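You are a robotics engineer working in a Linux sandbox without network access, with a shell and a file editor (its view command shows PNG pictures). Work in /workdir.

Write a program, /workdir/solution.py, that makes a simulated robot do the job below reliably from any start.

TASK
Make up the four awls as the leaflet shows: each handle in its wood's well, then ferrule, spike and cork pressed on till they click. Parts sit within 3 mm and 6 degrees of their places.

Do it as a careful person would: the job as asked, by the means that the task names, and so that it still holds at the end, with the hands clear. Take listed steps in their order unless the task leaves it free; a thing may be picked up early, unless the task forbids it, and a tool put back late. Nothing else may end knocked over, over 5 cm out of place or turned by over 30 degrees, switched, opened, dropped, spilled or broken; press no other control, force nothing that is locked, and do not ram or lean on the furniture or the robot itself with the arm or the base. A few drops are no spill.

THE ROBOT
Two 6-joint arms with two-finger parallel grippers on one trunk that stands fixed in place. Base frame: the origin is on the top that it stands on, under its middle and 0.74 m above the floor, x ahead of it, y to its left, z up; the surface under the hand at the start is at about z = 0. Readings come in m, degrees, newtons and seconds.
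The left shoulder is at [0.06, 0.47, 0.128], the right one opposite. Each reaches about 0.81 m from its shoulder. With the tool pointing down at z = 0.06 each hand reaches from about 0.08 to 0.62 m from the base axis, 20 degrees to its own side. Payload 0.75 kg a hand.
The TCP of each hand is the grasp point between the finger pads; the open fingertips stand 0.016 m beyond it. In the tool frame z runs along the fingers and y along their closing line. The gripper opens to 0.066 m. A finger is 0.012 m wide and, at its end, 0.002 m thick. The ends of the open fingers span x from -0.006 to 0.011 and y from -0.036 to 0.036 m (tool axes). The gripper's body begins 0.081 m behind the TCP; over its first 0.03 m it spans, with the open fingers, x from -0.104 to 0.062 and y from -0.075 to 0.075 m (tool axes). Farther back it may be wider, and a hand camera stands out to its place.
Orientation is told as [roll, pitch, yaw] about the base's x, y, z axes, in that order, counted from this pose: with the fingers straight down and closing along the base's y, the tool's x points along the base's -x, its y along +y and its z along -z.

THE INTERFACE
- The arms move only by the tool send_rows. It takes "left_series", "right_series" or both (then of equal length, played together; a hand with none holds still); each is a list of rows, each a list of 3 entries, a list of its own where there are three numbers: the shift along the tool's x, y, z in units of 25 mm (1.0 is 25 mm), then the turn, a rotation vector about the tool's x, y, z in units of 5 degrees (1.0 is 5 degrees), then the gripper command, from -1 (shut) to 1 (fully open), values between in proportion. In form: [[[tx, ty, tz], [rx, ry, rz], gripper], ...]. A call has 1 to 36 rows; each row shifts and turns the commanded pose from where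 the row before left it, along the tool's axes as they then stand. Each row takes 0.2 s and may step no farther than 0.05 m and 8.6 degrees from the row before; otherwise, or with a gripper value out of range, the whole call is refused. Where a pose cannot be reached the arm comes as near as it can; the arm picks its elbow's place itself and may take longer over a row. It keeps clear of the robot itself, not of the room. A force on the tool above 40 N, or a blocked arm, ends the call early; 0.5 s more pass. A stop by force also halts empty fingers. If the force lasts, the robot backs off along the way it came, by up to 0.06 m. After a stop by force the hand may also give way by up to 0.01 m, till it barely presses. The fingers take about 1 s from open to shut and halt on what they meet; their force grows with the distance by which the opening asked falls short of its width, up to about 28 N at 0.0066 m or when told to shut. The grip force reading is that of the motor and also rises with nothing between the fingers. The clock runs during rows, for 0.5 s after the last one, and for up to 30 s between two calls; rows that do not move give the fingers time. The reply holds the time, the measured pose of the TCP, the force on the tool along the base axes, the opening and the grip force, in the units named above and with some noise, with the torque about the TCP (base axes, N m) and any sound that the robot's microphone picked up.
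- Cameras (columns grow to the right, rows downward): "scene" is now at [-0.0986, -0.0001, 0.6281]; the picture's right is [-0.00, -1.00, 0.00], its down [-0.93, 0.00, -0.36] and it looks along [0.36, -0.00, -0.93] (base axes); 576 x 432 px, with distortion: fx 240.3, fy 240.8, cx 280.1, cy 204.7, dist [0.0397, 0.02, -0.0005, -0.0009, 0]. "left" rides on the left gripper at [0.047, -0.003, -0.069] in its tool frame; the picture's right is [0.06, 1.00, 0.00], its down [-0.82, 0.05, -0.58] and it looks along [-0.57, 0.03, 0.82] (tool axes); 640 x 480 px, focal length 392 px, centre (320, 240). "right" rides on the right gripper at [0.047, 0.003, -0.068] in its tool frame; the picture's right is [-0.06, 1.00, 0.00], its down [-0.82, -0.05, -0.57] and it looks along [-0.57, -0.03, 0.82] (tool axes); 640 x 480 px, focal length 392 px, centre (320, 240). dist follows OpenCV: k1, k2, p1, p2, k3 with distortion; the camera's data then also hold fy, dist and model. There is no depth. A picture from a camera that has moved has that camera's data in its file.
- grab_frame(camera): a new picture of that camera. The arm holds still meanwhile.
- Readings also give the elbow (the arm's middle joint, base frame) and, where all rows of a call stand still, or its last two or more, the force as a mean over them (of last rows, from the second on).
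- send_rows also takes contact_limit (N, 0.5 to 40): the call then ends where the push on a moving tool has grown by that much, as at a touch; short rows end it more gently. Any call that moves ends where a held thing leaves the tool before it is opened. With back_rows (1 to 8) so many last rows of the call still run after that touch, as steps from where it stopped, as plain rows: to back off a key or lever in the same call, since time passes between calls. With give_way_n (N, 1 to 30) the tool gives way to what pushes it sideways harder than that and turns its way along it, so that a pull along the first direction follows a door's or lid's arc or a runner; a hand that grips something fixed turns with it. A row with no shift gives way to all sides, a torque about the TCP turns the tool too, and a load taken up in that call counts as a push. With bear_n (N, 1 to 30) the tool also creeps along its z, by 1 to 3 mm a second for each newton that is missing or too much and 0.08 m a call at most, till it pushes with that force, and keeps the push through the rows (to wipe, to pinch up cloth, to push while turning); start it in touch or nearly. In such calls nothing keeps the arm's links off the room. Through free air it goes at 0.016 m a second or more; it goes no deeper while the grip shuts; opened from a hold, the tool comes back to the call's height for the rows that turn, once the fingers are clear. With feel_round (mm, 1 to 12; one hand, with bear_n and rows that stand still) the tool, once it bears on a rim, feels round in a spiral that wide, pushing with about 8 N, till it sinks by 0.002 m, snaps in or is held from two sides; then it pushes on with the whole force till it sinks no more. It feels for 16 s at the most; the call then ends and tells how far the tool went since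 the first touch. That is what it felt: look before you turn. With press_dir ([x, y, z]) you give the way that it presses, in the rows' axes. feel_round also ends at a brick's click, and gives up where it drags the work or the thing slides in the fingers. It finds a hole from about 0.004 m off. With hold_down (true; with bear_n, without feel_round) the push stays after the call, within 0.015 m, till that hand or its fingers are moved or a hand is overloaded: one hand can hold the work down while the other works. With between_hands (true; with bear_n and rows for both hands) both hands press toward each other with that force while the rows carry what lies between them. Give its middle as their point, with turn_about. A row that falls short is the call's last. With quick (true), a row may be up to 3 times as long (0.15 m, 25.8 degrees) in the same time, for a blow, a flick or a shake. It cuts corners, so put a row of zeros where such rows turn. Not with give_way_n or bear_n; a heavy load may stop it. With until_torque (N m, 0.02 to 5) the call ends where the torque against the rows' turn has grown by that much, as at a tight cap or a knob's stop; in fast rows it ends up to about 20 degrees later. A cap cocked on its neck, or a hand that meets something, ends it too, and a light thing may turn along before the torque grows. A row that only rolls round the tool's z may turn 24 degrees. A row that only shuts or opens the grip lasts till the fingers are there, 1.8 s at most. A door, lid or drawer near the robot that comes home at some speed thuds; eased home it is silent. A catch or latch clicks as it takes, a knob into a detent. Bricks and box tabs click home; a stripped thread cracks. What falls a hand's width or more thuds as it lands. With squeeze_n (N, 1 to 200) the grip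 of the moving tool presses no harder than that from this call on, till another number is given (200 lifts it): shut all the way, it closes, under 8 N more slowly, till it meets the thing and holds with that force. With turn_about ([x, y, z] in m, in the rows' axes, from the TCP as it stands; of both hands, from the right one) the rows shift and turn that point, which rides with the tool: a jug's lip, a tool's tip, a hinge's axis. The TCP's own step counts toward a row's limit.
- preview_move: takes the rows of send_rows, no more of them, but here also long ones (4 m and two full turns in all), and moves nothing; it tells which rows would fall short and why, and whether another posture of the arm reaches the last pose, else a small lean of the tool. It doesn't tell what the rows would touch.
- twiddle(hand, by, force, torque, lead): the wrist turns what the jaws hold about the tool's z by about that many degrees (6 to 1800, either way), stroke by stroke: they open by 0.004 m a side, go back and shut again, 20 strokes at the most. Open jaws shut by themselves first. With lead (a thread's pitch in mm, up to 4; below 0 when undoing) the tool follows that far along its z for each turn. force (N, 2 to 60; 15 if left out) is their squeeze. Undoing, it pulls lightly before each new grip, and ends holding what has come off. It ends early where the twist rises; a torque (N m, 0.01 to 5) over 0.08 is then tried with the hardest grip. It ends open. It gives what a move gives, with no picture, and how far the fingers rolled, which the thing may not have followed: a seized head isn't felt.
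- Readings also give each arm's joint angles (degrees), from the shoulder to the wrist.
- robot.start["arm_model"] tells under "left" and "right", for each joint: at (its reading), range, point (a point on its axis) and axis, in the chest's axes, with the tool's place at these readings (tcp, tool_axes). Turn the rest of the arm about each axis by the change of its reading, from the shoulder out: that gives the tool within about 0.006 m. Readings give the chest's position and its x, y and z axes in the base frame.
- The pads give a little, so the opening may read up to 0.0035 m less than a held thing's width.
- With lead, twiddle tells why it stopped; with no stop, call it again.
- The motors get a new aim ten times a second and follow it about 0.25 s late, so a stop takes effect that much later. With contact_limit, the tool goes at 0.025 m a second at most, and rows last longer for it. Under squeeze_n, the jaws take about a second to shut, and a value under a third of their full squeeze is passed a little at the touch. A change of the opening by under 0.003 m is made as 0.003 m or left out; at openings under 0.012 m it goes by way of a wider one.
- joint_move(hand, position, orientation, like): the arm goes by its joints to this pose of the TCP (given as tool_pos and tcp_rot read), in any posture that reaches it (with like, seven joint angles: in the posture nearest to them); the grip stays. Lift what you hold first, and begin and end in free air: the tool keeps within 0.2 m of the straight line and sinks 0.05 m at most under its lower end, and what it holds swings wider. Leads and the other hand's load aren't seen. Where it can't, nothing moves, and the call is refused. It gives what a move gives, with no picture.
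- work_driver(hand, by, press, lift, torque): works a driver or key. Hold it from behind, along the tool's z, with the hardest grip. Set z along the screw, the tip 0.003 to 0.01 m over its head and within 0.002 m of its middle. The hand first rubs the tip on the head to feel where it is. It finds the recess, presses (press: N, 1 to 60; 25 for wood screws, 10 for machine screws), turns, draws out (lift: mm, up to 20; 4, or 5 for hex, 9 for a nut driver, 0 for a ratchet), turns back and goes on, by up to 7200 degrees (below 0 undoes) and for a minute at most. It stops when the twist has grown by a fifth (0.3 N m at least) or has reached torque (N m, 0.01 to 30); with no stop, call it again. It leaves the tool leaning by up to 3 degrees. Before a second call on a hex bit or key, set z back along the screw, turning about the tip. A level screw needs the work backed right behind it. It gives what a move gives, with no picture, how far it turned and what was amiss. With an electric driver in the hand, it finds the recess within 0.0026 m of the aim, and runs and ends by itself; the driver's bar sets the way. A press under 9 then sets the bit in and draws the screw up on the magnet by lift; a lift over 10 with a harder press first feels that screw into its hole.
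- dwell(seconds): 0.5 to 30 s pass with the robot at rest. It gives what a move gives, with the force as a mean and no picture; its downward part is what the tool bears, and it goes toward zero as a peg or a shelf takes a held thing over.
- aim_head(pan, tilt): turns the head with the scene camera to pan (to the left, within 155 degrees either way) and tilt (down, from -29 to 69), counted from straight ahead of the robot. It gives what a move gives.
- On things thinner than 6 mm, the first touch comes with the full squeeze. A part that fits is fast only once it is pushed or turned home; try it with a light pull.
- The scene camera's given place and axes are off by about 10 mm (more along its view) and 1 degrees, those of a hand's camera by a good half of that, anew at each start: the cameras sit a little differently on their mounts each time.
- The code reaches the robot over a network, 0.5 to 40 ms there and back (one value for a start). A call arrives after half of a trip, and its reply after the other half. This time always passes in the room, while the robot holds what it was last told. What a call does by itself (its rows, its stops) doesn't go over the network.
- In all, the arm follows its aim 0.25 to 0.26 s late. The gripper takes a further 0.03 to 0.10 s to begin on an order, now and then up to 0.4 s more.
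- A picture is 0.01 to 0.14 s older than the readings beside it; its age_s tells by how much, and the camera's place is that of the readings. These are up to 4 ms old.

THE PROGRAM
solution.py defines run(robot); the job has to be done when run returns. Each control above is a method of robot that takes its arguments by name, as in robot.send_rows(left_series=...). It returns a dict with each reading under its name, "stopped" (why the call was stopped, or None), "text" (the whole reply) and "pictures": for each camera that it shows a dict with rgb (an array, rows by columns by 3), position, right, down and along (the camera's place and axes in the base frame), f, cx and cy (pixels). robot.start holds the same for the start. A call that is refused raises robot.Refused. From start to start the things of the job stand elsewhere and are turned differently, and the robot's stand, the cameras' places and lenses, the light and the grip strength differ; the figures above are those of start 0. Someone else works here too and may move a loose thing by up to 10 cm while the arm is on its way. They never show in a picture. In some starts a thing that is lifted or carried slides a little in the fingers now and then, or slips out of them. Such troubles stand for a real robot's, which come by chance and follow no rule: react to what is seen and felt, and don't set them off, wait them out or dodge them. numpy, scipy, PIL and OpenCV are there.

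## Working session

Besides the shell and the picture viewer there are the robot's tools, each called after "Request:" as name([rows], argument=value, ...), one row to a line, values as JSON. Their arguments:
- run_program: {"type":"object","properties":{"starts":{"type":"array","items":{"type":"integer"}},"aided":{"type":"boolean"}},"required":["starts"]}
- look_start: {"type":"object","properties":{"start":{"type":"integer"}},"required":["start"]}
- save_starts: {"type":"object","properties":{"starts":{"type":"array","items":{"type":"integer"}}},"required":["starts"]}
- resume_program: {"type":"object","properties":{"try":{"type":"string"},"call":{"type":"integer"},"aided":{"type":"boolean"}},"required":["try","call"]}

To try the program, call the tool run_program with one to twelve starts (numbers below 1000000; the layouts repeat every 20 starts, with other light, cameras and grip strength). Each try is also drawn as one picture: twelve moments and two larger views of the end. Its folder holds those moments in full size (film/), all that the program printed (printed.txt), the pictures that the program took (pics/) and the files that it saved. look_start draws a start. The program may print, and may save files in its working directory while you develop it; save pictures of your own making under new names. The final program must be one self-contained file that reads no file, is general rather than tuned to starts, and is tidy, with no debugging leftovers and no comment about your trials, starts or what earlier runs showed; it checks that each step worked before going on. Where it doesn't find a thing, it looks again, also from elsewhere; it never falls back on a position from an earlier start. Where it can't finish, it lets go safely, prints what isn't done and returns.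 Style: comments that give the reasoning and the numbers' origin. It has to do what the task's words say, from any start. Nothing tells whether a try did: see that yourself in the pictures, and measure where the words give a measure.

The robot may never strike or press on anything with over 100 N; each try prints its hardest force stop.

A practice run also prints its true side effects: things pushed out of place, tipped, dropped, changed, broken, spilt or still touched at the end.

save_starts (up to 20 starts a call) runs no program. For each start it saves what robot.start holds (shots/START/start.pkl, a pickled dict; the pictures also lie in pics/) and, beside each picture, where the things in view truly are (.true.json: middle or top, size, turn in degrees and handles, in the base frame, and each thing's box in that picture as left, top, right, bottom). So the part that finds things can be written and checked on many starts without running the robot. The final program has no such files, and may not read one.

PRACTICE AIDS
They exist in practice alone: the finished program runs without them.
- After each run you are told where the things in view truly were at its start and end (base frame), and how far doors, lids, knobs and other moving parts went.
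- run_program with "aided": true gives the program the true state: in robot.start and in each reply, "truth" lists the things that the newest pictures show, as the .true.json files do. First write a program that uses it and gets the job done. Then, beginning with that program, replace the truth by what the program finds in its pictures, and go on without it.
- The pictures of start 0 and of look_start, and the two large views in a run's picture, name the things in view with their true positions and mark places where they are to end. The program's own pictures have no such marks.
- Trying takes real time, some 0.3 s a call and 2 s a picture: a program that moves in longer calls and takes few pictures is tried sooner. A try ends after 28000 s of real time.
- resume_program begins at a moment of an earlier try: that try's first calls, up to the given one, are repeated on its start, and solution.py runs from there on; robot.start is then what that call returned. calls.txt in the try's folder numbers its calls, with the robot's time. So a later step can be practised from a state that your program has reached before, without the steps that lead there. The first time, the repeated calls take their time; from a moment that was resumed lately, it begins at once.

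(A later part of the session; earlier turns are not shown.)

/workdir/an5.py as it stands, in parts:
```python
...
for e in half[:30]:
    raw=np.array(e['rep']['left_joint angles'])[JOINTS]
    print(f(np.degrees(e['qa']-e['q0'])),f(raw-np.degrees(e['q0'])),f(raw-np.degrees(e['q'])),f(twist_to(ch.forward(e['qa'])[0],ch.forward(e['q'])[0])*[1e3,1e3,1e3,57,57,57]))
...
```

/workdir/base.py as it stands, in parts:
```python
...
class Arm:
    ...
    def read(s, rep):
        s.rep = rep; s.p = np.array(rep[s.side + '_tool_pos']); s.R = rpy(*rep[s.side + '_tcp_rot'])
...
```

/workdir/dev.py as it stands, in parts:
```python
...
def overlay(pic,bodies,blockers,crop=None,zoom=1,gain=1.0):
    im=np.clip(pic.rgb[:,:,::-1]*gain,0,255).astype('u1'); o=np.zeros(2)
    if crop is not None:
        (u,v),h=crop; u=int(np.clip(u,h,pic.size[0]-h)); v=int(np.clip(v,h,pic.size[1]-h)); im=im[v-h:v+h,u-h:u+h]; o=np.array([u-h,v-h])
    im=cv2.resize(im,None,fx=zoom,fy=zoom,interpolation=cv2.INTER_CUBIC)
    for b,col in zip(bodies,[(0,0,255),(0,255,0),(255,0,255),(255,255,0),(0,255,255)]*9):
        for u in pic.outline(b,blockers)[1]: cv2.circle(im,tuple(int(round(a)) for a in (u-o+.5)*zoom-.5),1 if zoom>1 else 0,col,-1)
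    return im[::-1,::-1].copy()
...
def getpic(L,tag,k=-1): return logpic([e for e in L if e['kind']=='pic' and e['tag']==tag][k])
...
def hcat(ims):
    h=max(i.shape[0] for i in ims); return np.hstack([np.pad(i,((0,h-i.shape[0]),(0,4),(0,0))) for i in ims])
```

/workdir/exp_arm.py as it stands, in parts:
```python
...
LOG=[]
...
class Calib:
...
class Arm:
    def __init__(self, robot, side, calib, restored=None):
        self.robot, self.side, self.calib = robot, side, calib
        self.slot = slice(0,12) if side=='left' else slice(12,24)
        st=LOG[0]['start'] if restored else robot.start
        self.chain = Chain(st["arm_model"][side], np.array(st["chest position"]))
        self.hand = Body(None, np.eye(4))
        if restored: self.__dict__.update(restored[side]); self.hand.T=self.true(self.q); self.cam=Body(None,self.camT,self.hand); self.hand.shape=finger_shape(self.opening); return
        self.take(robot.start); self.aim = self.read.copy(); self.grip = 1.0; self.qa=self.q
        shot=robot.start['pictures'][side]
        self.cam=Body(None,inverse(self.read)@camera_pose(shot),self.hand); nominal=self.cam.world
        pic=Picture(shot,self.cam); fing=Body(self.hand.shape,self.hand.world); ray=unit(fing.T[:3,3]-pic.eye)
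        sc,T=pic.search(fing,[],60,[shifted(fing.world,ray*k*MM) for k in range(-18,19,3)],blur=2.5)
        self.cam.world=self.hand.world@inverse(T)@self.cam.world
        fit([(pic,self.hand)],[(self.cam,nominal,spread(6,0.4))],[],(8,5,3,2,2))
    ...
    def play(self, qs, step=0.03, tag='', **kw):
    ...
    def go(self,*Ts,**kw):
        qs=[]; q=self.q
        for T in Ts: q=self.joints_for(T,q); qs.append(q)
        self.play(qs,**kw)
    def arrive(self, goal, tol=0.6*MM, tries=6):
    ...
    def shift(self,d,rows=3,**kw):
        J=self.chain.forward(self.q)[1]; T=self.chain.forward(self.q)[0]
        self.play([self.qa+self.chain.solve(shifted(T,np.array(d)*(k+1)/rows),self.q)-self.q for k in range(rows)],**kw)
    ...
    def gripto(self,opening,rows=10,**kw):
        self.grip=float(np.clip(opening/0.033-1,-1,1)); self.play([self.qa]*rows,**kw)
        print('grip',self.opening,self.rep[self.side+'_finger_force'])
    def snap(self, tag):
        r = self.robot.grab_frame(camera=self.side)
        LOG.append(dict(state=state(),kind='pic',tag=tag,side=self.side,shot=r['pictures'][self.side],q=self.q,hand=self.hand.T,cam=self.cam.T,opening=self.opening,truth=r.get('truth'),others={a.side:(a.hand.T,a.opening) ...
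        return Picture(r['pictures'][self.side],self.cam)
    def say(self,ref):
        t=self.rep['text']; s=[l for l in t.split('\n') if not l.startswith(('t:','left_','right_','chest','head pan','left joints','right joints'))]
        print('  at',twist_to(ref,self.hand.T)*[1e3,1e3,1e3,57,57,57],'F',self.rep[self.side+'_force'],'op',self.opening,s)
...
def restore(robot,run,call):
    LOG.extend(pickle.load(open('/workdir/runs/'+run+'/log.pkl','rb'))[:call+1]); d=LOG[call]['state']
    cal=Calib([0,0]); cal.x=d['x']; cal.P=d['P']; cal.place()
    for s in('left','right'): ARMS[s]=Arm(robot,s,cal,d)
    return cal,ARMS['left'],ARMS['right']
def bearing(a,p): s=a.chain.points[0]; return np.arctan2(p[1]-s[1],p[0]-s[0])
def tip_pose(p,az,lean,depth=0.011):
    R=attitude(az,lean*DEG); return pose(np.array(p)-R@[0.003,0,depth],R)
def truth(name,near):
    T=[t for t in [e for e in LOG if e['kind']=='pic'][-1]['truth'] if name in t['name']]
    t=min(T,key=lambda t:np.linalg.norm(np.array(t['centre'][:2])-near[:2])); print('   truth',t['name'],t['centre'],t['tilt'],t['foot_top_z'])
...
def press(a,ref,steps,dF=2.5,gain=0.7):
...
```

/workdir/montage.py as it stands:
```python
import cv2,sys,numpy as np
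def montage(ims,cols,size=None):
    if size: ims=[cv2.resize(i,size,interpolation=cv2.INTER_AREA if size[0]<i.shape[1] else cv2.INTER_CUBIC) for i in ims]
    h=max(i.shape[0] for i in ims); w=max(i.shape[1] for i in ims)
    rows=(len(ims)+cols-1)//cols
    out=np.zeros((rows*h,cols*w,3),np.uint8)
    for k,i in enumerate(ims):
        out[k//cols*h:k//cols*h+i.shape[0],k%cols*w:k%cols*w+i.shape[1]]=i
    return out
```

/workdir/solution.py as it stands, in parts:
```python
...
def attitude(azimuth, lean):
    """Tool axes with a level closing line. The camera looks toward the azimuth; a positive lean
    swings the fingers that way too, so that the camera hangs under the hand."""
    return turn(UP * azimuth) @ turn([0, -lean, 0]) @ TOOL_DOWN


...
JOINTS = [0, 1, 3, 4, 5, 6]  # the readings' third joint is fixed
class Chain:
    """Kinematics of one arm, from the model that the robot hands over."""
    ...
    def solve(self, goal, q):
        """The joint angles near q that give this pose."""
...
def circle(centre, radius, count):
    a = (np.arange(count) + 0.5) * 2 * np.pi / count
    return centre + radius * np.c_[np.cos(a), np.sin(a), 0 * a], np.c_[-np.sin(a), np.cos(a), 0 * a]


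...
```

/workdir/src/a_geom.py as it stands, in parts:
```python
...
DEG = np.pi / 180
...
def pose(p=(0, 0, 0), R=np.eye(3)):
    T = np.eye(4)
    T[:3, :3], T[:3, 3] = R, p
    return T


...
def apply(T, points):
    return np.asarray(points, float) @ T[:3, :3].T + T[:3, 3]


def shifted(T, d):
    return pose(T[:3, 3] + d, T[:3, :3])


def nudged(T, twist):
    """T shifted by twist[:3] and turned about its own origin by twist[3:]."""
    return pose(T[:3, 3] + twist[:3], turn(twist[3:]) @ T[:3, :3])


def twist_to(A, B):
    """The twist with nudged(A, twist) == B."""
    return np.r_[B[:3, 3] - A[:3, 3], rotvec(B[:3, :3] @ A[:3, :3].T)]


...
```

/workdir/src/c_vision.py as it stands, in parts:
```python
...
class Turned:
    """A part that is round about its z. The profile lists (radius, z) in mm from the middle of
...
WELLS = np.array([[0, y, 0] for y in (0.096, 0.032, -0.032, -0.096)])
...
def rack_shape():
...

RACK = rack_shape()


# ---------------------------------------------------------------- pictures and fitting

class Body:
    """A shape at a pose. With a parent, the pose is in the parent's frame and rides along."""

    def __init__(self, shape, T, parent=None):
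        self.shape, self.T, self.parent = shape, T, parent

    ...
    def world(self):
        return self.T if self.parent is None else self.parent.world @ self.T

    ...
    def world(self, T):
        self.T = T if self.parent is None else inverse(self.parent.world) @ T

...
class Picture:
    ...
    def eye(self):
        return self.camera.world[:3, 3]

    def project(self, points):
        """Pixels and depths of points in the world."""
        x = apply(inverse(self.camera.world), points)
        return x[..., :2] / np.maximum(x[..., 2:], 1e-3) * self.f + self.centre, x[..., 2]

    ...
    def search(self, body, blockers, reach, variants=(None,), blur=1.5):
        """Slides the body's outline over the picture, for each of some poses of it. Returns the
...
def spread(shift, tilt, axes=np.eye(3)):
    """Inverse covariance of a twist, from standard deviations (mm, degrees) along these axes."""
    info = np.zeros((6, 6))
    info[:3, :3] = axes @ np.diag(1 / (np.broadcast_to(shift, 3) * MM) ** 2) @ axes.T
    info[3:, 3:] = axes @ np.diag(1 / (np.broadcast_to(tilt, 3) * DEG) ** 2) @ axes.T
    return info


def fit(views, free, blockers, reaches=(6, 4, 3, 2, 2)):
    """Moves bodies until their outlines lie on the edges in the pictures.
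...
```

View /workdir/v/prof.png

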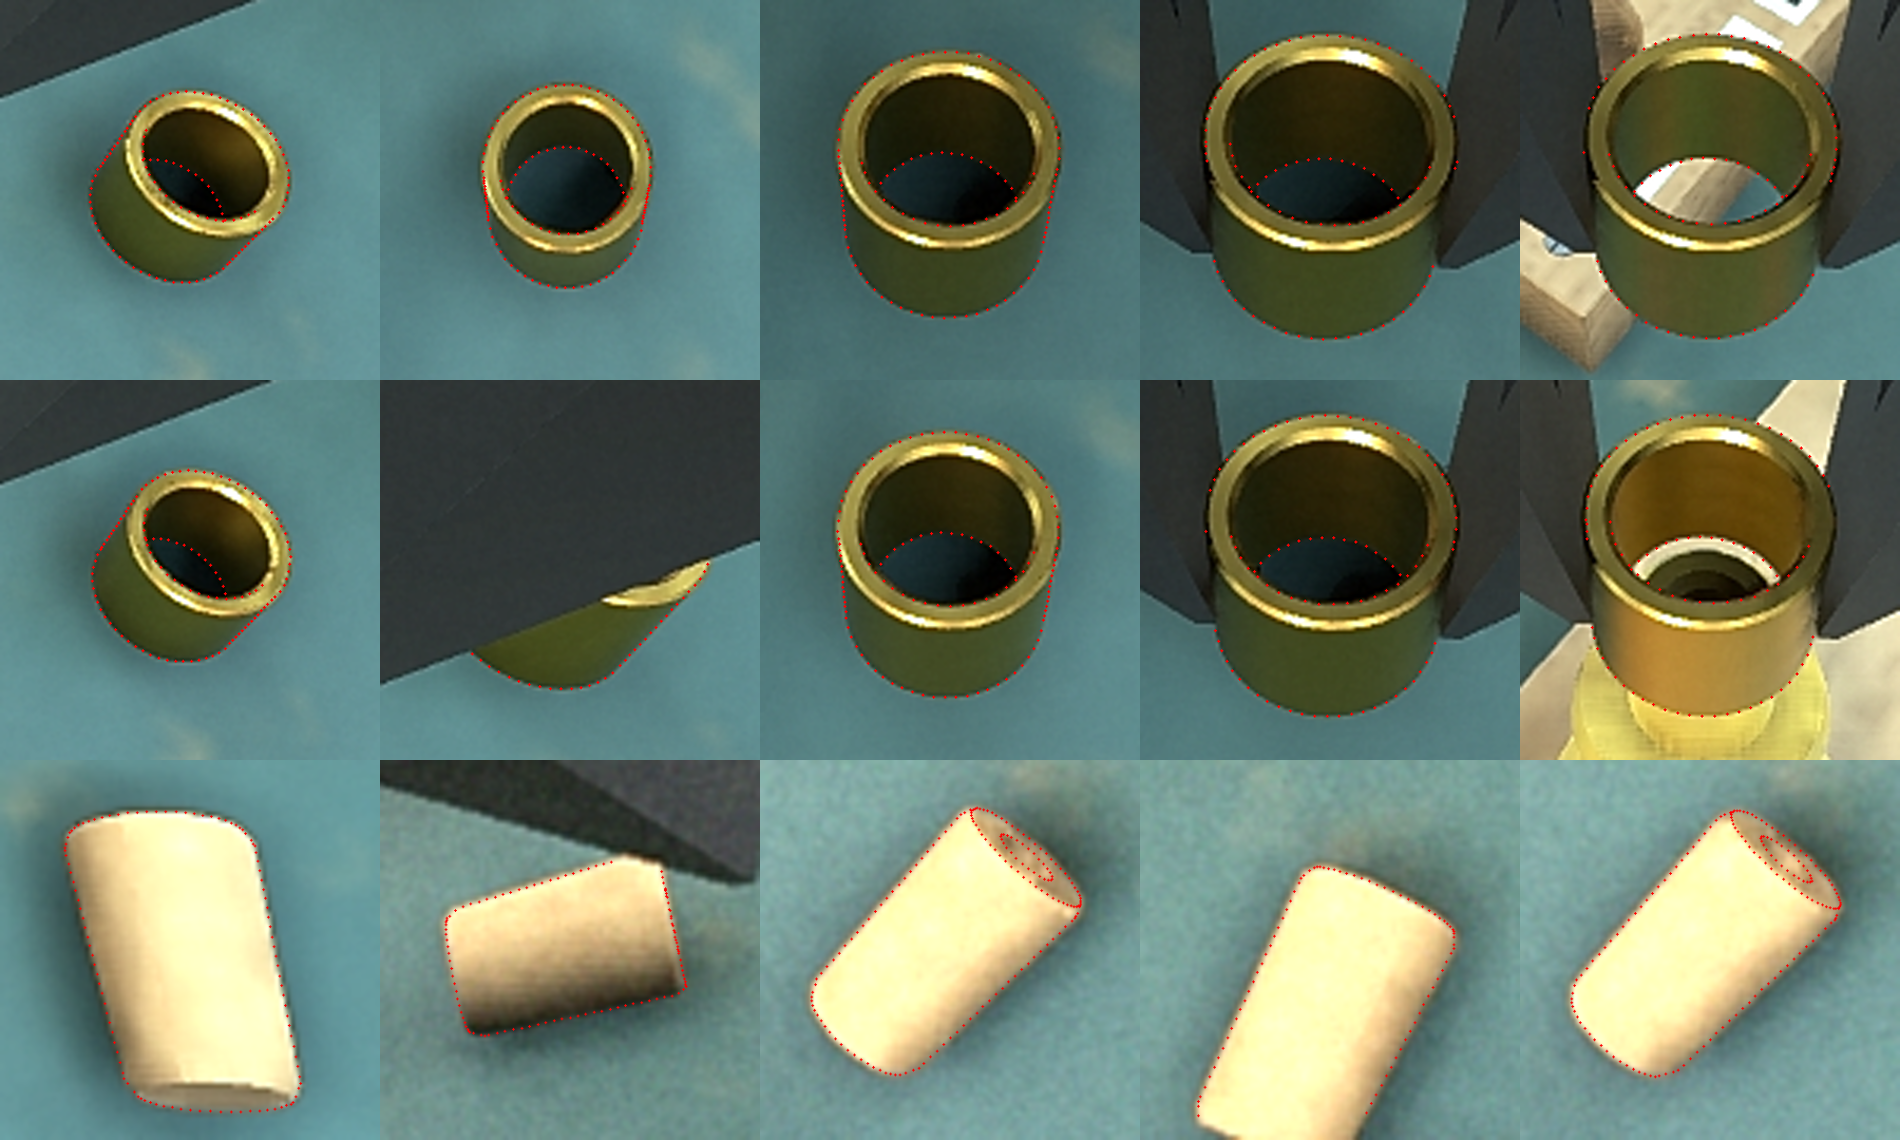

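```bash
cd /workdir; python - <<'EOF'
s=open('src/c_vision.py').read()
s=s.replace("RACK = rack_shape()\n","""RACK = rack_shape()

# The parts' profiles were fitted to their outlines in close pictures.
HANDLE = Turned([(0, 0), (12.5, 0), (15.7, 1.6), (16.9, 6), (17, 20), (17, 29), (16.4, 34), (12.8, 44), (10, 53),
                 (10.2, 57), (11.4, 62), (11.1, 64), (10.6, 66), (6.25, 66), (6.25, 79), (5.5, 80), (3.5, 80),
                 (2.65, 79, "sharp"), (2.65, 56), (0, 56)])
FERRULE = Turned([(7.1, 0), (8.05, 0), (8.42, 0.3), (8.42, 13.7), (8.05, 14), (7.1, 14), (6.7, 13.5), (6.6, 0.5)])
SPIKE = Turned([(0, 0), (2, 0), (2.5, 0.5), (2.5, 66), (1.9, 78), (0.4, 92), (0, 92)])
CORK = Turned([(0, 15), (2.7, 15), (2.7, 1.2), (3.8, 0, "sharp"), (8.1, 0, "sharp"), (8.7, 1.2), (7.5, 22.7), (6.7, 24), (0, 24)])
""")
open('src/c_vision.py','w').write(s)
EOF
cat > an8.py <<'EOF'
from dev import *
ims=[]
for r in('012','013'):
    L=pickle.load(open(f'runs/{r}_start0/log.pkl','rb'))
    e=[e for e in L if e['kind']=='pic' and e['tag']=='s4'][0]
    own,hand=getpic(L,'s4'); obs,hand2=getpic(L,'obs s'); rack=Body(RACK,e['rack'])
    handle=Body(HANDLE,pose(apply(rack.T,WELLS[1])-[0,0,0.024])); ferr=Body(FERRULE,pose([0,0,0.066]),handle)
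    spike=Body(SPIKE,np.eye(4),hand); spike.world=pose(apply(hand.T,[0.003,0,0.011])-[0,0,0.056])
    bl=[hand,hand2,rack,handle,ferr,spike]
    for pic,h in((own,hand),(obs,hand2)):
        T0=h.T; seen=Body(RACK,rack.T); sc,T=pic.search(seen,[hand,hand2,handle],15,blur=2); h.T=shifted(h.T,rack.T[:3,3]-T[:3,3])
        q,C=fit([(pic,rack)],[(h,T0,spread(3,1))],bl,(8,5,3,2,2)); print(q,twist_to(T0,h.T)*[1e3,1e3,1e3,57,57,57])
    S0=spike.world; H0=handle.T
    sc,spike.world=obs.search(spike,bl,12,[nudged(S0,np.r_[0,0,0,hand.T[:3,1]*a*DEG]) for a in range(-8,9,2)]); print(sc)
    q,C=fit([(p,b) for p in(own,obs) for b in(rack,handle,ferr,spike)],[(hand,hand.T,spread(1,0.3)),(hand2,hand2.T,spread(1,0.3)),(handle,H0,spread([1,1,0.3],1.5)),(spike,S0,spread(4,6))],bl)
    print(np.array(q).T); print('foot-top',(spike.world[:3,3]-apply(handle.T,[0,0,0.08]))*1e3,'axis',spike.world[:3,2],'handle',twist_to(H0,handle.T)*[1e3,1e3,1e3,57,57,57],'sd',np.sqrt(np.diag(C))[18:21]*1e3)
    for p in(own,obs): ims.append(overlay(p,[spike,handle,ferr],bl,(p.project(apply(spike.world,[0,0,0.02]))[0],150 if p is own else 100),3 if p is own else 4.5,1.5))
cv2.imwrite('v/prof.png',montage(ims,4,(480,480)))
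EOF
python an8.py
```

```text
[(np.float64(0.9402985074626866), np.int64(126))] [ 0.6131 -0.824  -0.1852  0.2464  0.2326 -0.049 ]
[(np.float64(0.978125), np.int64(313))] [ 0.3027  0.5501  0.4427  0.1014 -0.0165  0.1827]
0.6823769927024841
[[  0.9398   0.8738   0.9223   0.7027   0.9748   0.8617   0.831    0.7118]
 [125.      90.      95.     104.     309.      81.      59.     121.    ]]
foot-top [ 1.9593  4.0849 -3.1751] axis [0.0354 0.0361 0.9987] handle [-0.3087 -0.1692  1.9937  1.0531 -0.2917 -0.    ] sd [0.09   0.161  0.3767]
[(np.float64(0.9481481481481482), np.int64(128))] [ 0.892  -1.218  -0.5382  0.2994  0.3335 -0.0666]
[(np.float64(0.9966329966329966), np.int64(296))] [0.2384 0.64   0.3923 0.077  0.0117 0.0857]
0.7922652798891068
[[  0.9478   0.8      0.8932   0.6193   0.9966   0.9195   0.8732   0.7184]
 [127.      76.      92.     109.     296.      80.      62.     125.    ]]
foot-top [0.3172 0.1433 0.0871] axis [0.0352 0.0576 0.9977] handle [-0.1437  0.0838  0.8975  0.097   0.2172 -0.    ] sd [0.0969 0.1919 0.3428]
```

View /workdir/v/prof.png

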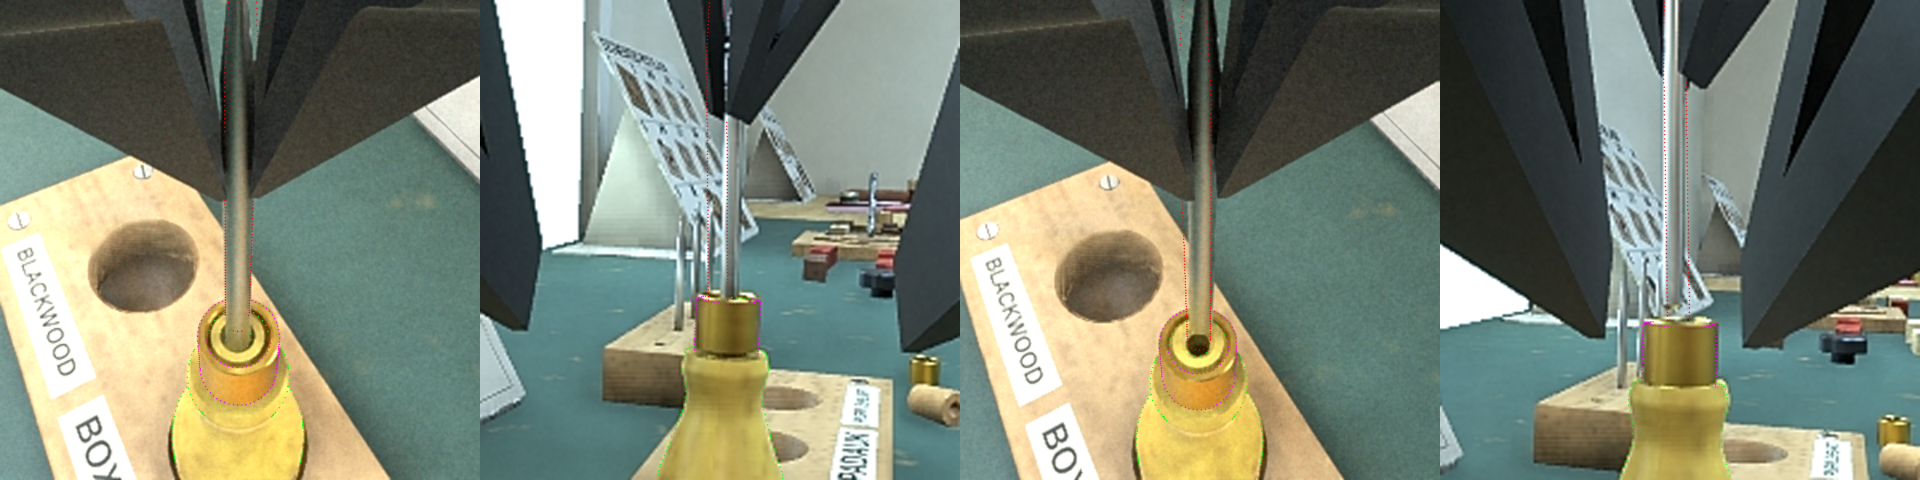

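```bash
cd /workdir; cat > an9.py <<'EOF'
from dev import *
ims=[]
for r in('012','013'):
    L=pickle.load(open(f'runs/{r}_start0/log.pkl','rb'))
    for t in('s0','s2','s3','s4'):
        im=[e for e in L if e['kind']=='pic' and e['tag']==t][0]['shot']['rgb'][::-1,::-1,::-1]
        ims.append(cv2.resize(np.clip(im[110:470,220:430]*1.3,0,255).astype('u1'),None,fx=2.2,fy=2.2,interpolation=cv2.INTER_CUBIC))
cv2.imwrite('v/prof.png',np.vstack([hcat(ims[:4]),hcat(ims[4:])]))
EOF
python an9.py
```

```text
(no output)
```

View /workdir/v/prof.png

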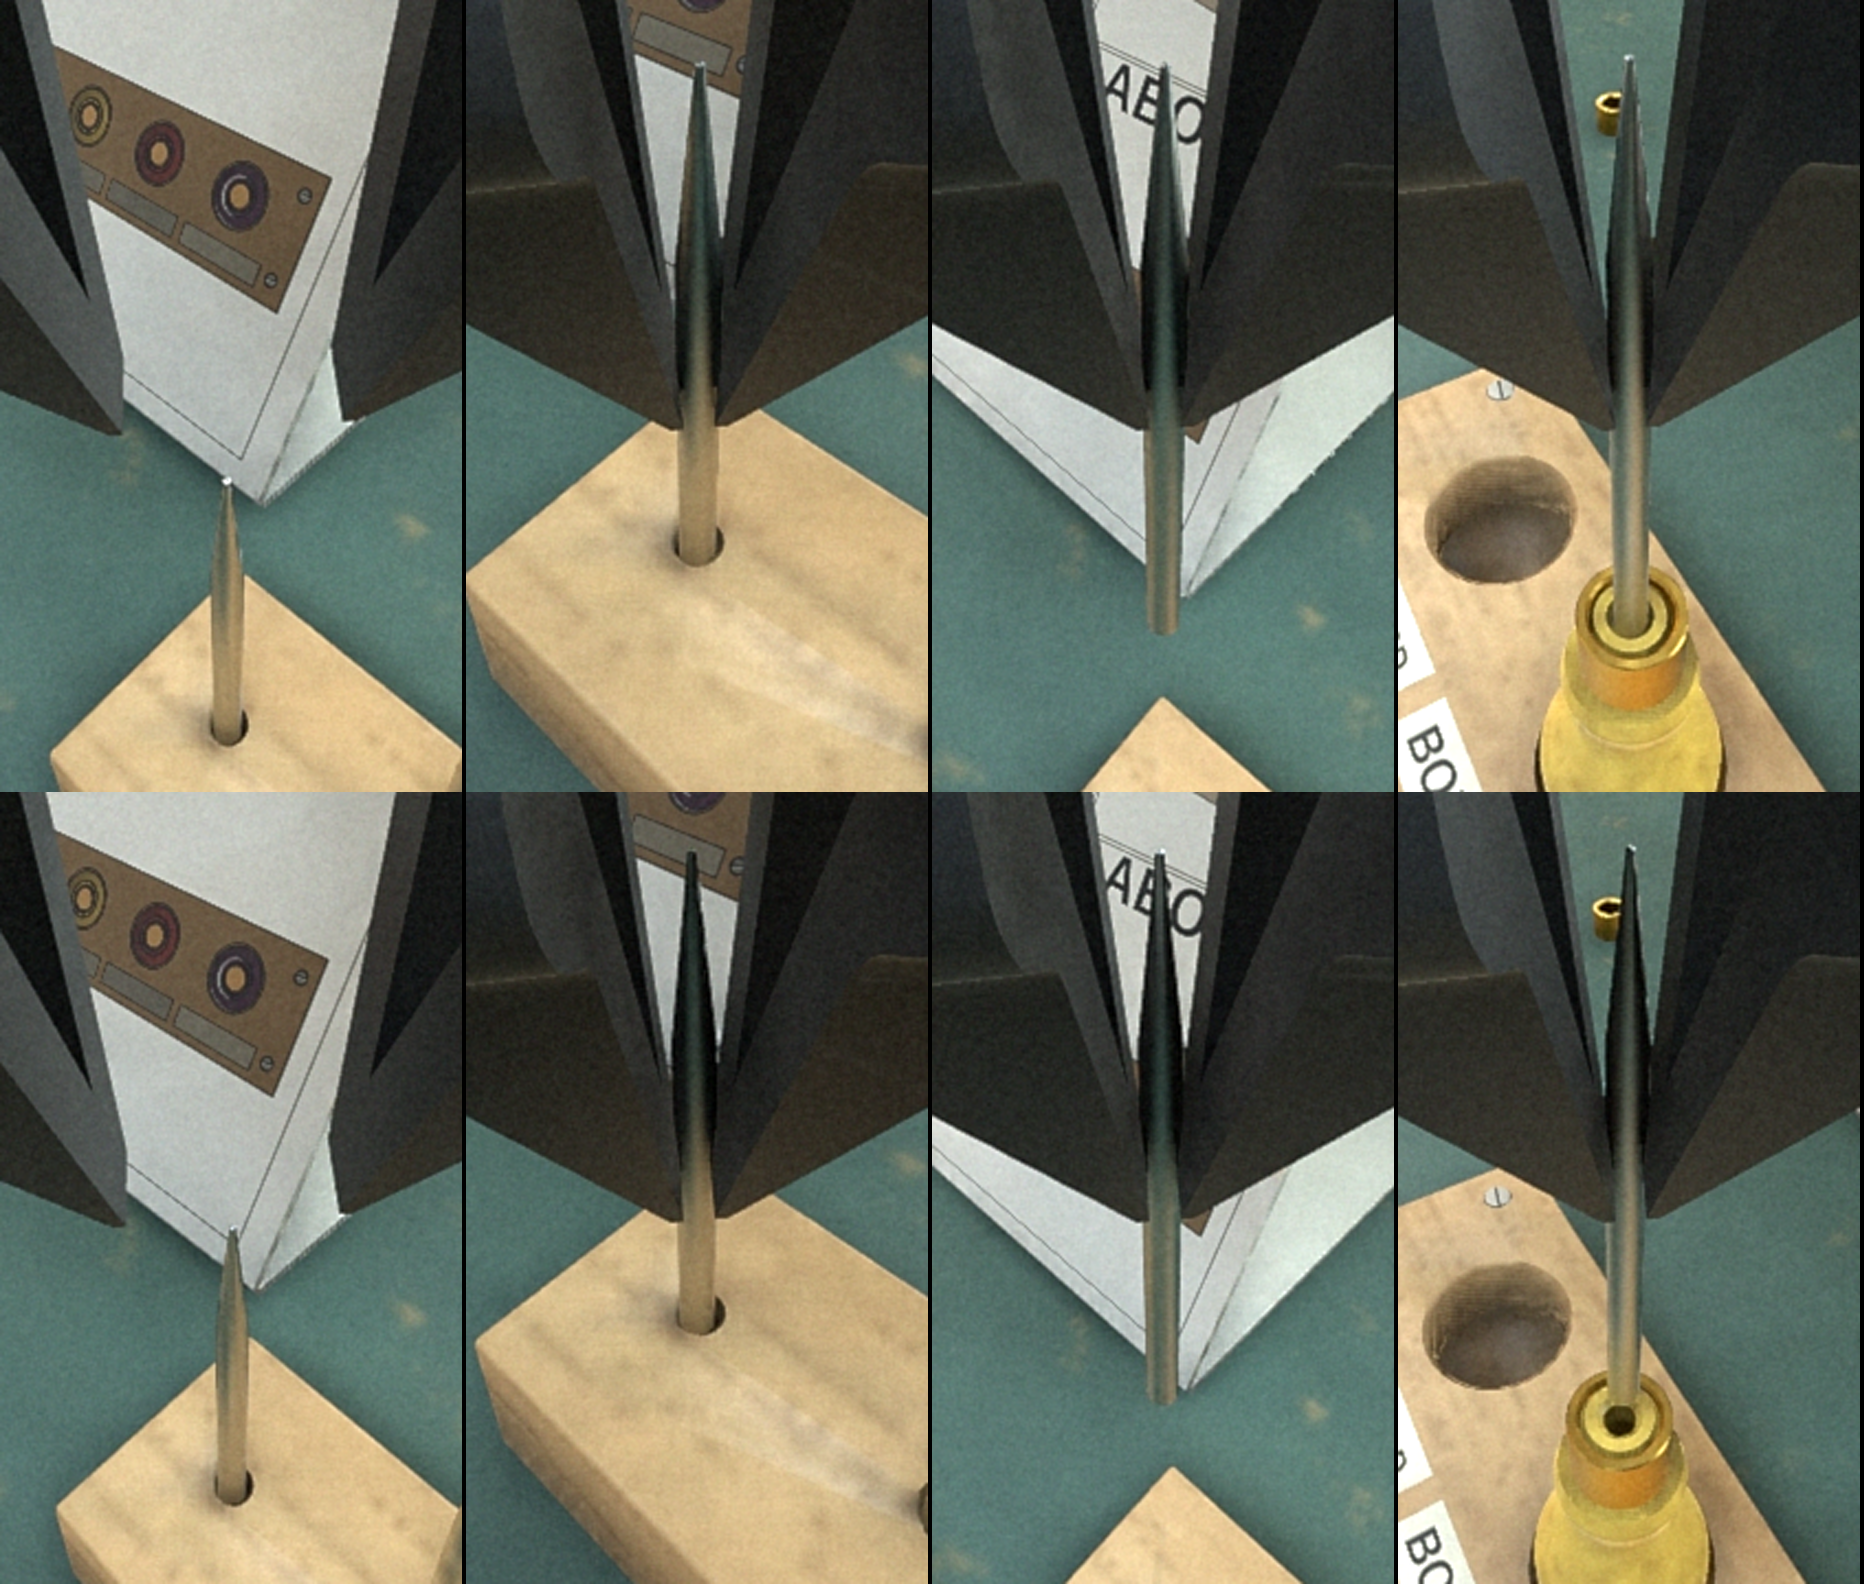

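```bash
cd /workdir; cat > exp5.py <<'EOF'

def run(robot):
  try:
    cal,L,R=restore(robot,'013_start0',115)
    well=apply(cal.rack.T,WELLS[1]); az=bearing(R,well)
    W=tip_pose([well[0]-0.0012,well[1]-0.0022,0.09+0.056],az,15)
    R.arrive(shifted(W,[0,0,0.008])); R.snap('s4'); truth('spike',well)
    for k in range(3): R.shift([0,0,-0.009],4); R.say(W)
    R.gripto(0.02); R.shift([0,0,0.07],4); R.snap('s5'); truth('spike',well); L.snap('obs s'); print('call',len(LOG)-1)
    # grip on the taper: tips 14 mm below the point
    W=tip_pose([*well[:2],0.159-0.012],az,15,0.0164)
    R.arrive(shifted(W,[0,0,0.015])); R.shift([0,0,-0.015],4); R.gripto(0); R.say(W); L.snap('obs s2')
    press(R,W,14)
    L.snap('obs s3'); truth('spike',well)
    R.gripto(0.035); R.shift([0,0,0.05],4); R.snap('s6'); L.snap('obs s4'); truth('spike',well); print('call',len(LOG)-1)
  finally:
    pickle.dump(LOG,open('log.pkl','wb')); print(' '*2000)
EOF
cat src/[a-c]_*.py exp_arm.py exp5.py > solution.py
```

```text
(no output)
```

Request:
resume_program(try="013_start0", call=115, aided=true)

```text
start 0: the program ran to its end; ended at 256 s after 37 calls; force stops 0; side effects: none; picture: runs/014_start0/film.png
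truly, at the start (base frame, m): blackwood handle middle [0.153, 0.104, 0.04], turned 146.0 degrees; boxwood handle middle [0.339, 0.286, 0.04], turned 69.0 degrees; padauk handle middle [0.1, 0.201, 0.04], turned -155.0 degrees; purpleheart handle middle [0.224, 0.299, 0.04], turned 80.0 degrees; brass ferrule middle [0.456, 0.331, 0.007], turned -29.0 degrees; steel spike middle [0.394, -0.154, 0.052], turned 87.0 degrees; cork guard middle [0.25, -0.162, 0.008], turned -45.0 degrees; brass ferrule middle [0.187, 0.167, 0.007], turned -120.0 degrees; steel spike middle [0.392, -0.194, 0.052], turned 87.0 degrees; cork guard middle [0.385, -0.344, 0.008], turned 2.0 degrees; brass ferrule middle [0.223, 0.214, 0.007], turned -41.0 degrees; steel spike middle [0.39, -0.234, 0.052], turned 87.0 degrees; cork guard middle [0.088, -0.091, 0.008], turned -7.0 degrees; brass ferrule middle [0.253, -0.239, 0.007], turned 32.0 degrees; steel spike middle [0.389, -0.274, 0.052], turned 87.0 degrees; cork guard middle [0.187, 0.014, 0.008], turned 167.0 degrees
truly, at the end (base frame, m): blackwood handle middle [0.153, 0.104, 0.04], turned 146.0 degrees; boxwood handle middle [0.318, 0.072, 0.05], turned 34.0 degrees; padauk handle middle [0.1, 0.201, 0.04], turned -155.0 degrees; purpleheart handle middle [0.224, 0.299, 0.04], turned 80.0 degrees; brass ferrule middle [0.456, 0.331, 0.007], turned -29.0 degrees; steel spike middle [0.318, 0.072, 0.112], turned 109.0 degrees; cork guard middle [0.25, -0.162, 0.008], turned -45.0 degrees; brass ferrule middle [0.187, 0.167, 0.007], turned -120.0 degrees; steel spike middle [0.394, -0.194, 0.052], turned 89.0 degrees; brass ferrule middle [0.318, 0.072, 0.083], turned -39.0 degrees; steel spike middle [0.392, -0.235, 0.052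], turned 88.0 degrees; cork guard middle [0.088, -0.091, 0.008], turned -7.0 degrees; brass ferrule middle [0.253, -0.239, 0.007], turned 32.0 degrees; steel spike middle [0.39, -0.274, 0.052], turned 89.0 degrees; cork guard middle [0.187, 0.014, 0.008], turned 167.0 degrees; leaflet middle [0.561, 0.083, 0.133], turned -94.0 degrees
4, 3.4, 12.1] op 0.0028 []
20.0  at [-1.22 -2.05 -6.00 -0.93  0.50 -0.50] F [-1.9, -3.0, 8.3] op 0.0028 []
22.5  at [-0.92 -1.65 -6.18 -1.11  0.58 -0.19] F [-1.3, -2.6, 12.2] op 0.0028 []
25.0  at [-1.21 -1.44 -6.98 -0.85  0.68 -0.55] F [4.1, 7.5, 20.4] op 0.0028 ['heard: snap']
  at [-1.11 -1.24 -6.49 -0.80  0.55 -0.38] F [1.9, 3.5, -1.1] op 0.0031 []
   truth steel spike [0.318, 0.071, 0.112] 1 [0.066, 0.158]
grip 0.035 0.1
   truth steel spike [0.318, 0.072, 0.112] 0 [0.066, 0.158]
call 152
```

```bash
cd /workdir; cat $(ls -d runs/*/ | tail -1)printed.txt | cut -c1-150
```

```text
arrive [0.61 0.87 0.83 0.29] [-0.28  0.04  0.42 -0.12  0.10  0.04]
   truth steel spike [0.319, 0.073, 0.141] 1 [0.095, 0.187]
  at [ 0.52  0.10  0.18  0.21 -0.13 -0.17] F [4.7, 8.3, 2.1] op 0.0037 []
  at [  0.27   0.75 -11.21   0.03  -0.05  -0.21] F [4.3, 10.2, 2.2] op 0.0037 []
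  at [  0.31   0.89 -19.81   0.12  -0.08  -0.25] F [4.4, 9.9, 1.8] op 0.0037 []
grip 0.0198 0.0
   truth steel spike [0.318, 0.072, 0.113] 0 [0.067, 0.159]
call 127
arrive [2.55 1.75 0.97 0.42 0.44 0.52] [ 0.25 -0.46  4.62  0.34 -0.10  0.06]
grip 0.0028 27.5
  at [-0.50 -0.25 -5.01 -0.39  0.25 -0.41] F [0.9, 4.5, 0.4] op 0.0028 []
2.5  at [-1.72 -3.14 -5.00 -0.93  0.50 -0.51] F [-1.6, -2.8, 0.8] op 0.0028 []
5.0  at [-0.73 -1.88  1.87 -0.34  0.11 -0.52] F [-3.2, -8.0, -2.8] op 0.0028 []
7.5  at [-2.04 -2.47  1.29 -0.53  0.42 -0.46] F [0.8, -0.2, 2.0] op 0.0028 []
10.0  at [-1.03 -0.97 -2.98 -1.07  0.67 -0.35] F [-3.7, -9.7, -3.4] op 0.0028 []
12.5  at [-1.12 -0.96 -5.48 -1.16  0.71 -0.55] F [2.0, 4.2, 7.6] op 0.0028 []
15.0  at [-0.81 -0.46 -5.89 -0.89  0.59 -0.66] F [2.3, 7.2, 11.6] op 0.0028 []
17.5  at [-1.01 -1.64 -6.11 -0.57  0.33 -0.42] F [1.4, 3.4, 12.1] op 0.0028 []
20.0  at [-1.22 -2.05 -6.00 -0.93  0.50 -0.50] F [-1.9, -3.0, 8.3] op 0.0028 []
22.5  at [-0.92 -1.65 -6.18 -1.11  0.58 -0.19] F [-1.3, -2.6, 12.2] op 0.0028 []
25.0  at [-1.21 -1.44 -6.98 -0.85  0.68 -0.55] F [4.1, 7.5, 20.4] op 0.0028 ['heard: snap']
  at [-1.11 -1.24 -6.49 -0.80  0.55 -0.38] F [1.9, 3.5, -1.1] op 0.0031 []
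   truth steel spike [0.318, 0.071, 0.112] 1 [0.066, 0.158]
grip 0.035 0.1
   truth steel spike [0.318, 0.072, 0.112] 0 [0.066, 0.158]
call 152
                                                                                                                                                      
```

```bash
cd /workdir; cat > exp2.py <<'EOF'

def run(robot):
    cal=Calib([0.3,0]); a=Arm(robot,'left',cal); LOG.append(dict(kind='start',start=robot.start)); r=np.array([0,0,0,0,0,2*DEG])
    def qplay(qs,tag):
        a.play(qs,step=0.049,tag=tag); LOG[-1]['q0']=q0
    for P,R in (([0.33,0.03,0.2],attitude(-58*DEG,15*DEG)),([0.33,0.10,0.15],attitude(-54*DEG,0)),([0.2,0.25,0.13],attitude(-54*DEG,0*DEG)),([0.1,0.2,0.14],attitude(-120*DEG,30*DEG))):
        a.go(shifted(pose(P,R),[0,0,0.05]),pose(P,R)); q0=a.chain.solve(pose(P,R),a.q)
        sc=np.radians([0.4,1,0.8,0.4,0.4,0])*[1,1,-1,1,1,1]
        seq=list(np.arange(0,2.01,0.25))+list(np.arange(1.75,-2.01,-0.25))+list(np.arange(-1.75,1.01,0.25))
        for s in seq: qplay([q0+s*sc+r,q0+s*sc]*3,'ramp')
        for k in range(2): qplay([q0+s*sc+r,q0+s*sc]*15,'dwell')
    pickle.dump(LOG,open('log.pkl','wb'))
EOF
cat src/[a-c]_*.py exp_arm.py exp2.py > solution.py
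cat > an4.py <<'EOF'
from dev import *
img=np.full((4*260,6*260,3),255,'u1'); r=0
L=pickle.load(open(sys.argv[1]+'/log.pkl','rb')); st=L[0]['start']
ch=Chain(st['arm_model']['left'],np.array(st['chest position']))
M=[e for e in L if e.get('tag')]; n=len(M)//4
for R in (M[k*n:k*n+n] for k in range(4)):
        X=np.degrees([e['qa']-e['q0'] for e in R]); Y=np.degrees([np.radians(e['rep']['left_joint angles'])[JOINTS]/2+e['q']/2-e['q0'] for e in R])
        for j in range(5):
            m=np.abs(X[:,j]).max(); o=np.array([j*300+150,r*260+130]); k=115/m
            cv2.line(img,tuple(o+[-120,120]),tuple(o+[120,-120]),(200,200,200)); cv2.line(img,tuple(o+[-120,0]),tuple(o+[120,0]),(200,200,200)); cv2.line(img,tuple(o+[0,-120]),tuple(o+[0,120]),(200,200,200))
            P=(o+np.c_[X[:,j],-Y[:,j]]*k).astype(int)
            cv2.polylines(img,[P],False,(0,0,255)); 
            for p in P: cv2.circle(img,tuple(p),2,(0,0,0),-1)
            cv2.putText(img,'%.1f'%m,tuple(o+[-120,-110]),0,0.5,(0,0,0))
        r+=1; E=X-Y
        print('q0',np.degrees(R[0]['q0']).round(),'\n  down',E[19:25].mean(0).round(2),E[19:25].std(0).round(2),'\n  up  ',E[33:37].mean(0).round(2),E[33:37].std(0).round(2))
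cv2.imwrite('v/hyst.png',img)
EOF
```

```text
(no output)
```

Request:
run_program(starts=[0], aided=true)

```text
start 0: the program ran to its end; ended at 323 s after 160 calls; force stops 0; side effects: none; picture: runs/015_start0/film.png
truly, at the start (base frame, m): blackwood handle middle [0.153, 0.104, 0.04], turned 146.0 degrees; boxwood handle middle [0.339, 0.286, 0.04], turned 69.0 degrees; padauk handle middle [0.1, 0.201, 0.04], turned -155.0 degrees; purpleheart handle middle [0.224, 0.299, 0.04], turned 80.0 degrees; brass ferrule middle [0.456, 0.331, 0.007], turned -29.0 degrees; steel spike middle [0.394, -0.154, 0.052], turned 87.0 degrees; cork guard middle [0.25, -0.162, 0.008], turned -45.0 degrees; brass ferrule middle [0.187, 0.167, 0.007], turned -120.0 degrees; steel spike middle [0.392, -0.194, 0.052], turned 87.0 degrees; cork guard middle [0.385, -0.344, 0.008], turned 2.0 degrees; brass ferrule middle [0.223, 0.214, 0.007], turned -41.0 degrees; steel spike middle [0.39, -0.234, 0.052], turned 87.0 degrees; cork guard middle [0.088, -0.091, 0.008], turned -7.0 degrees; brass ferrule middle [0.253, -0.239, 0.007], turned 32.0 degrees; steel spike middle [0.389, -0.274, 0.052], turned 87.0 degrees; cork guard middle [0.187, 0.014, 0.008], turned 167.0 degrees
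truly, at the end (base frame, m): blackwood handle middle [0.153, 0.104, 0.04], turned 146.0 degrees; boxwood handle middle [0.339, 0.286, 0.04], turned 69.0 degrees; padauk handle middle [0.1, 0.201, 0.04], turned -155.0 degrees; brass ferrule middle [0.456, 0.331, 0.007], turned -29.0 degrees; steel spike middle [0.394, -0.154, 0.052], turned 87.0 degrees; cork guard middle [0.25, -0.162, 0.008], turned -45.0 degrees; brass ferrule middle [0.187, 0.167, 0.007], turned -120.0 degrees; steel spike middle [0.392, -0.194, 0.052], turned 87.0 degrees; cork guard middle [0.385, -0.344, 0.008], turned 2.0 degrees; brass ferrule middle [0.223, 0.214, 0.007], turned -41.0 degrees; steel spike middle [0.39, -0.234, 0.052], turned 87.0 degrees; cork guard middle [0.088, -0.091, 0.008], turned -7.0 degrees; brass ferrule middle [0.253, -0.239, 0.007], turned 32.0 degrees; steel spike middle [0.389, -0.274, 0.052], turned 87.0 degrees; cork guard middle [0.187, 0.014, 0.008], turned 167.0 degrees; drilled spike block middle [0.391, -0.214, 0.014], turned -93.0 degrees
```

```bash
cd /workdir; python an4.py runs/015_start0
```

```text
q0 [58. 21. 67. -0. 76.  0.] 
  down [-0.15 -1.33  0.14  0.17 -0.06 -0.36] [0.04 0.12 0.22 0.05 0.14 0.18] 
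  up   [ 0.05  0.58 -0.27  0.08  0.06 -0.36] [0.05 0.1  0.12 0.07 0.12 0.1 ]
q0 [54. 20. 77. -0. 83. -0.] 
  down [-0.11 -1.11  0.09  0.06  0.02 -0.44] [0.04 0.09 0.08 0.09 0.12 0.14] 
  up   [-0.    0.58 -0.08  0.1  -0.12 -0.29] [0.03 0.05 0.07 0.   0.06 0.09]
q0 [ 57. -15. 125.   0.  70.   3.] 
  down [-0.17 -0.33  0.16  0.27  0.26 -0.59] [0.11 0.05 0.04 0.1  0.03 0.27] 
  up   [-0.27  0.8  -0.5   0.44  0.27 -0.76] [0.13 0.02 0.01 0.08 0.02 0.3 ]
q0 [ 64. -25. 137.  31.  54. -71.] 
  down [-0.21 -0.14  0.09  0.45  0.43 -0.32] [0.04 0.05 0.04 0.1  0.05 0.19] 
  up   [-0.03  0.91 -0.69  0.53  0.47 -0.28] [0.1  0.1  0.06 0.06 0.08 0.22]
```

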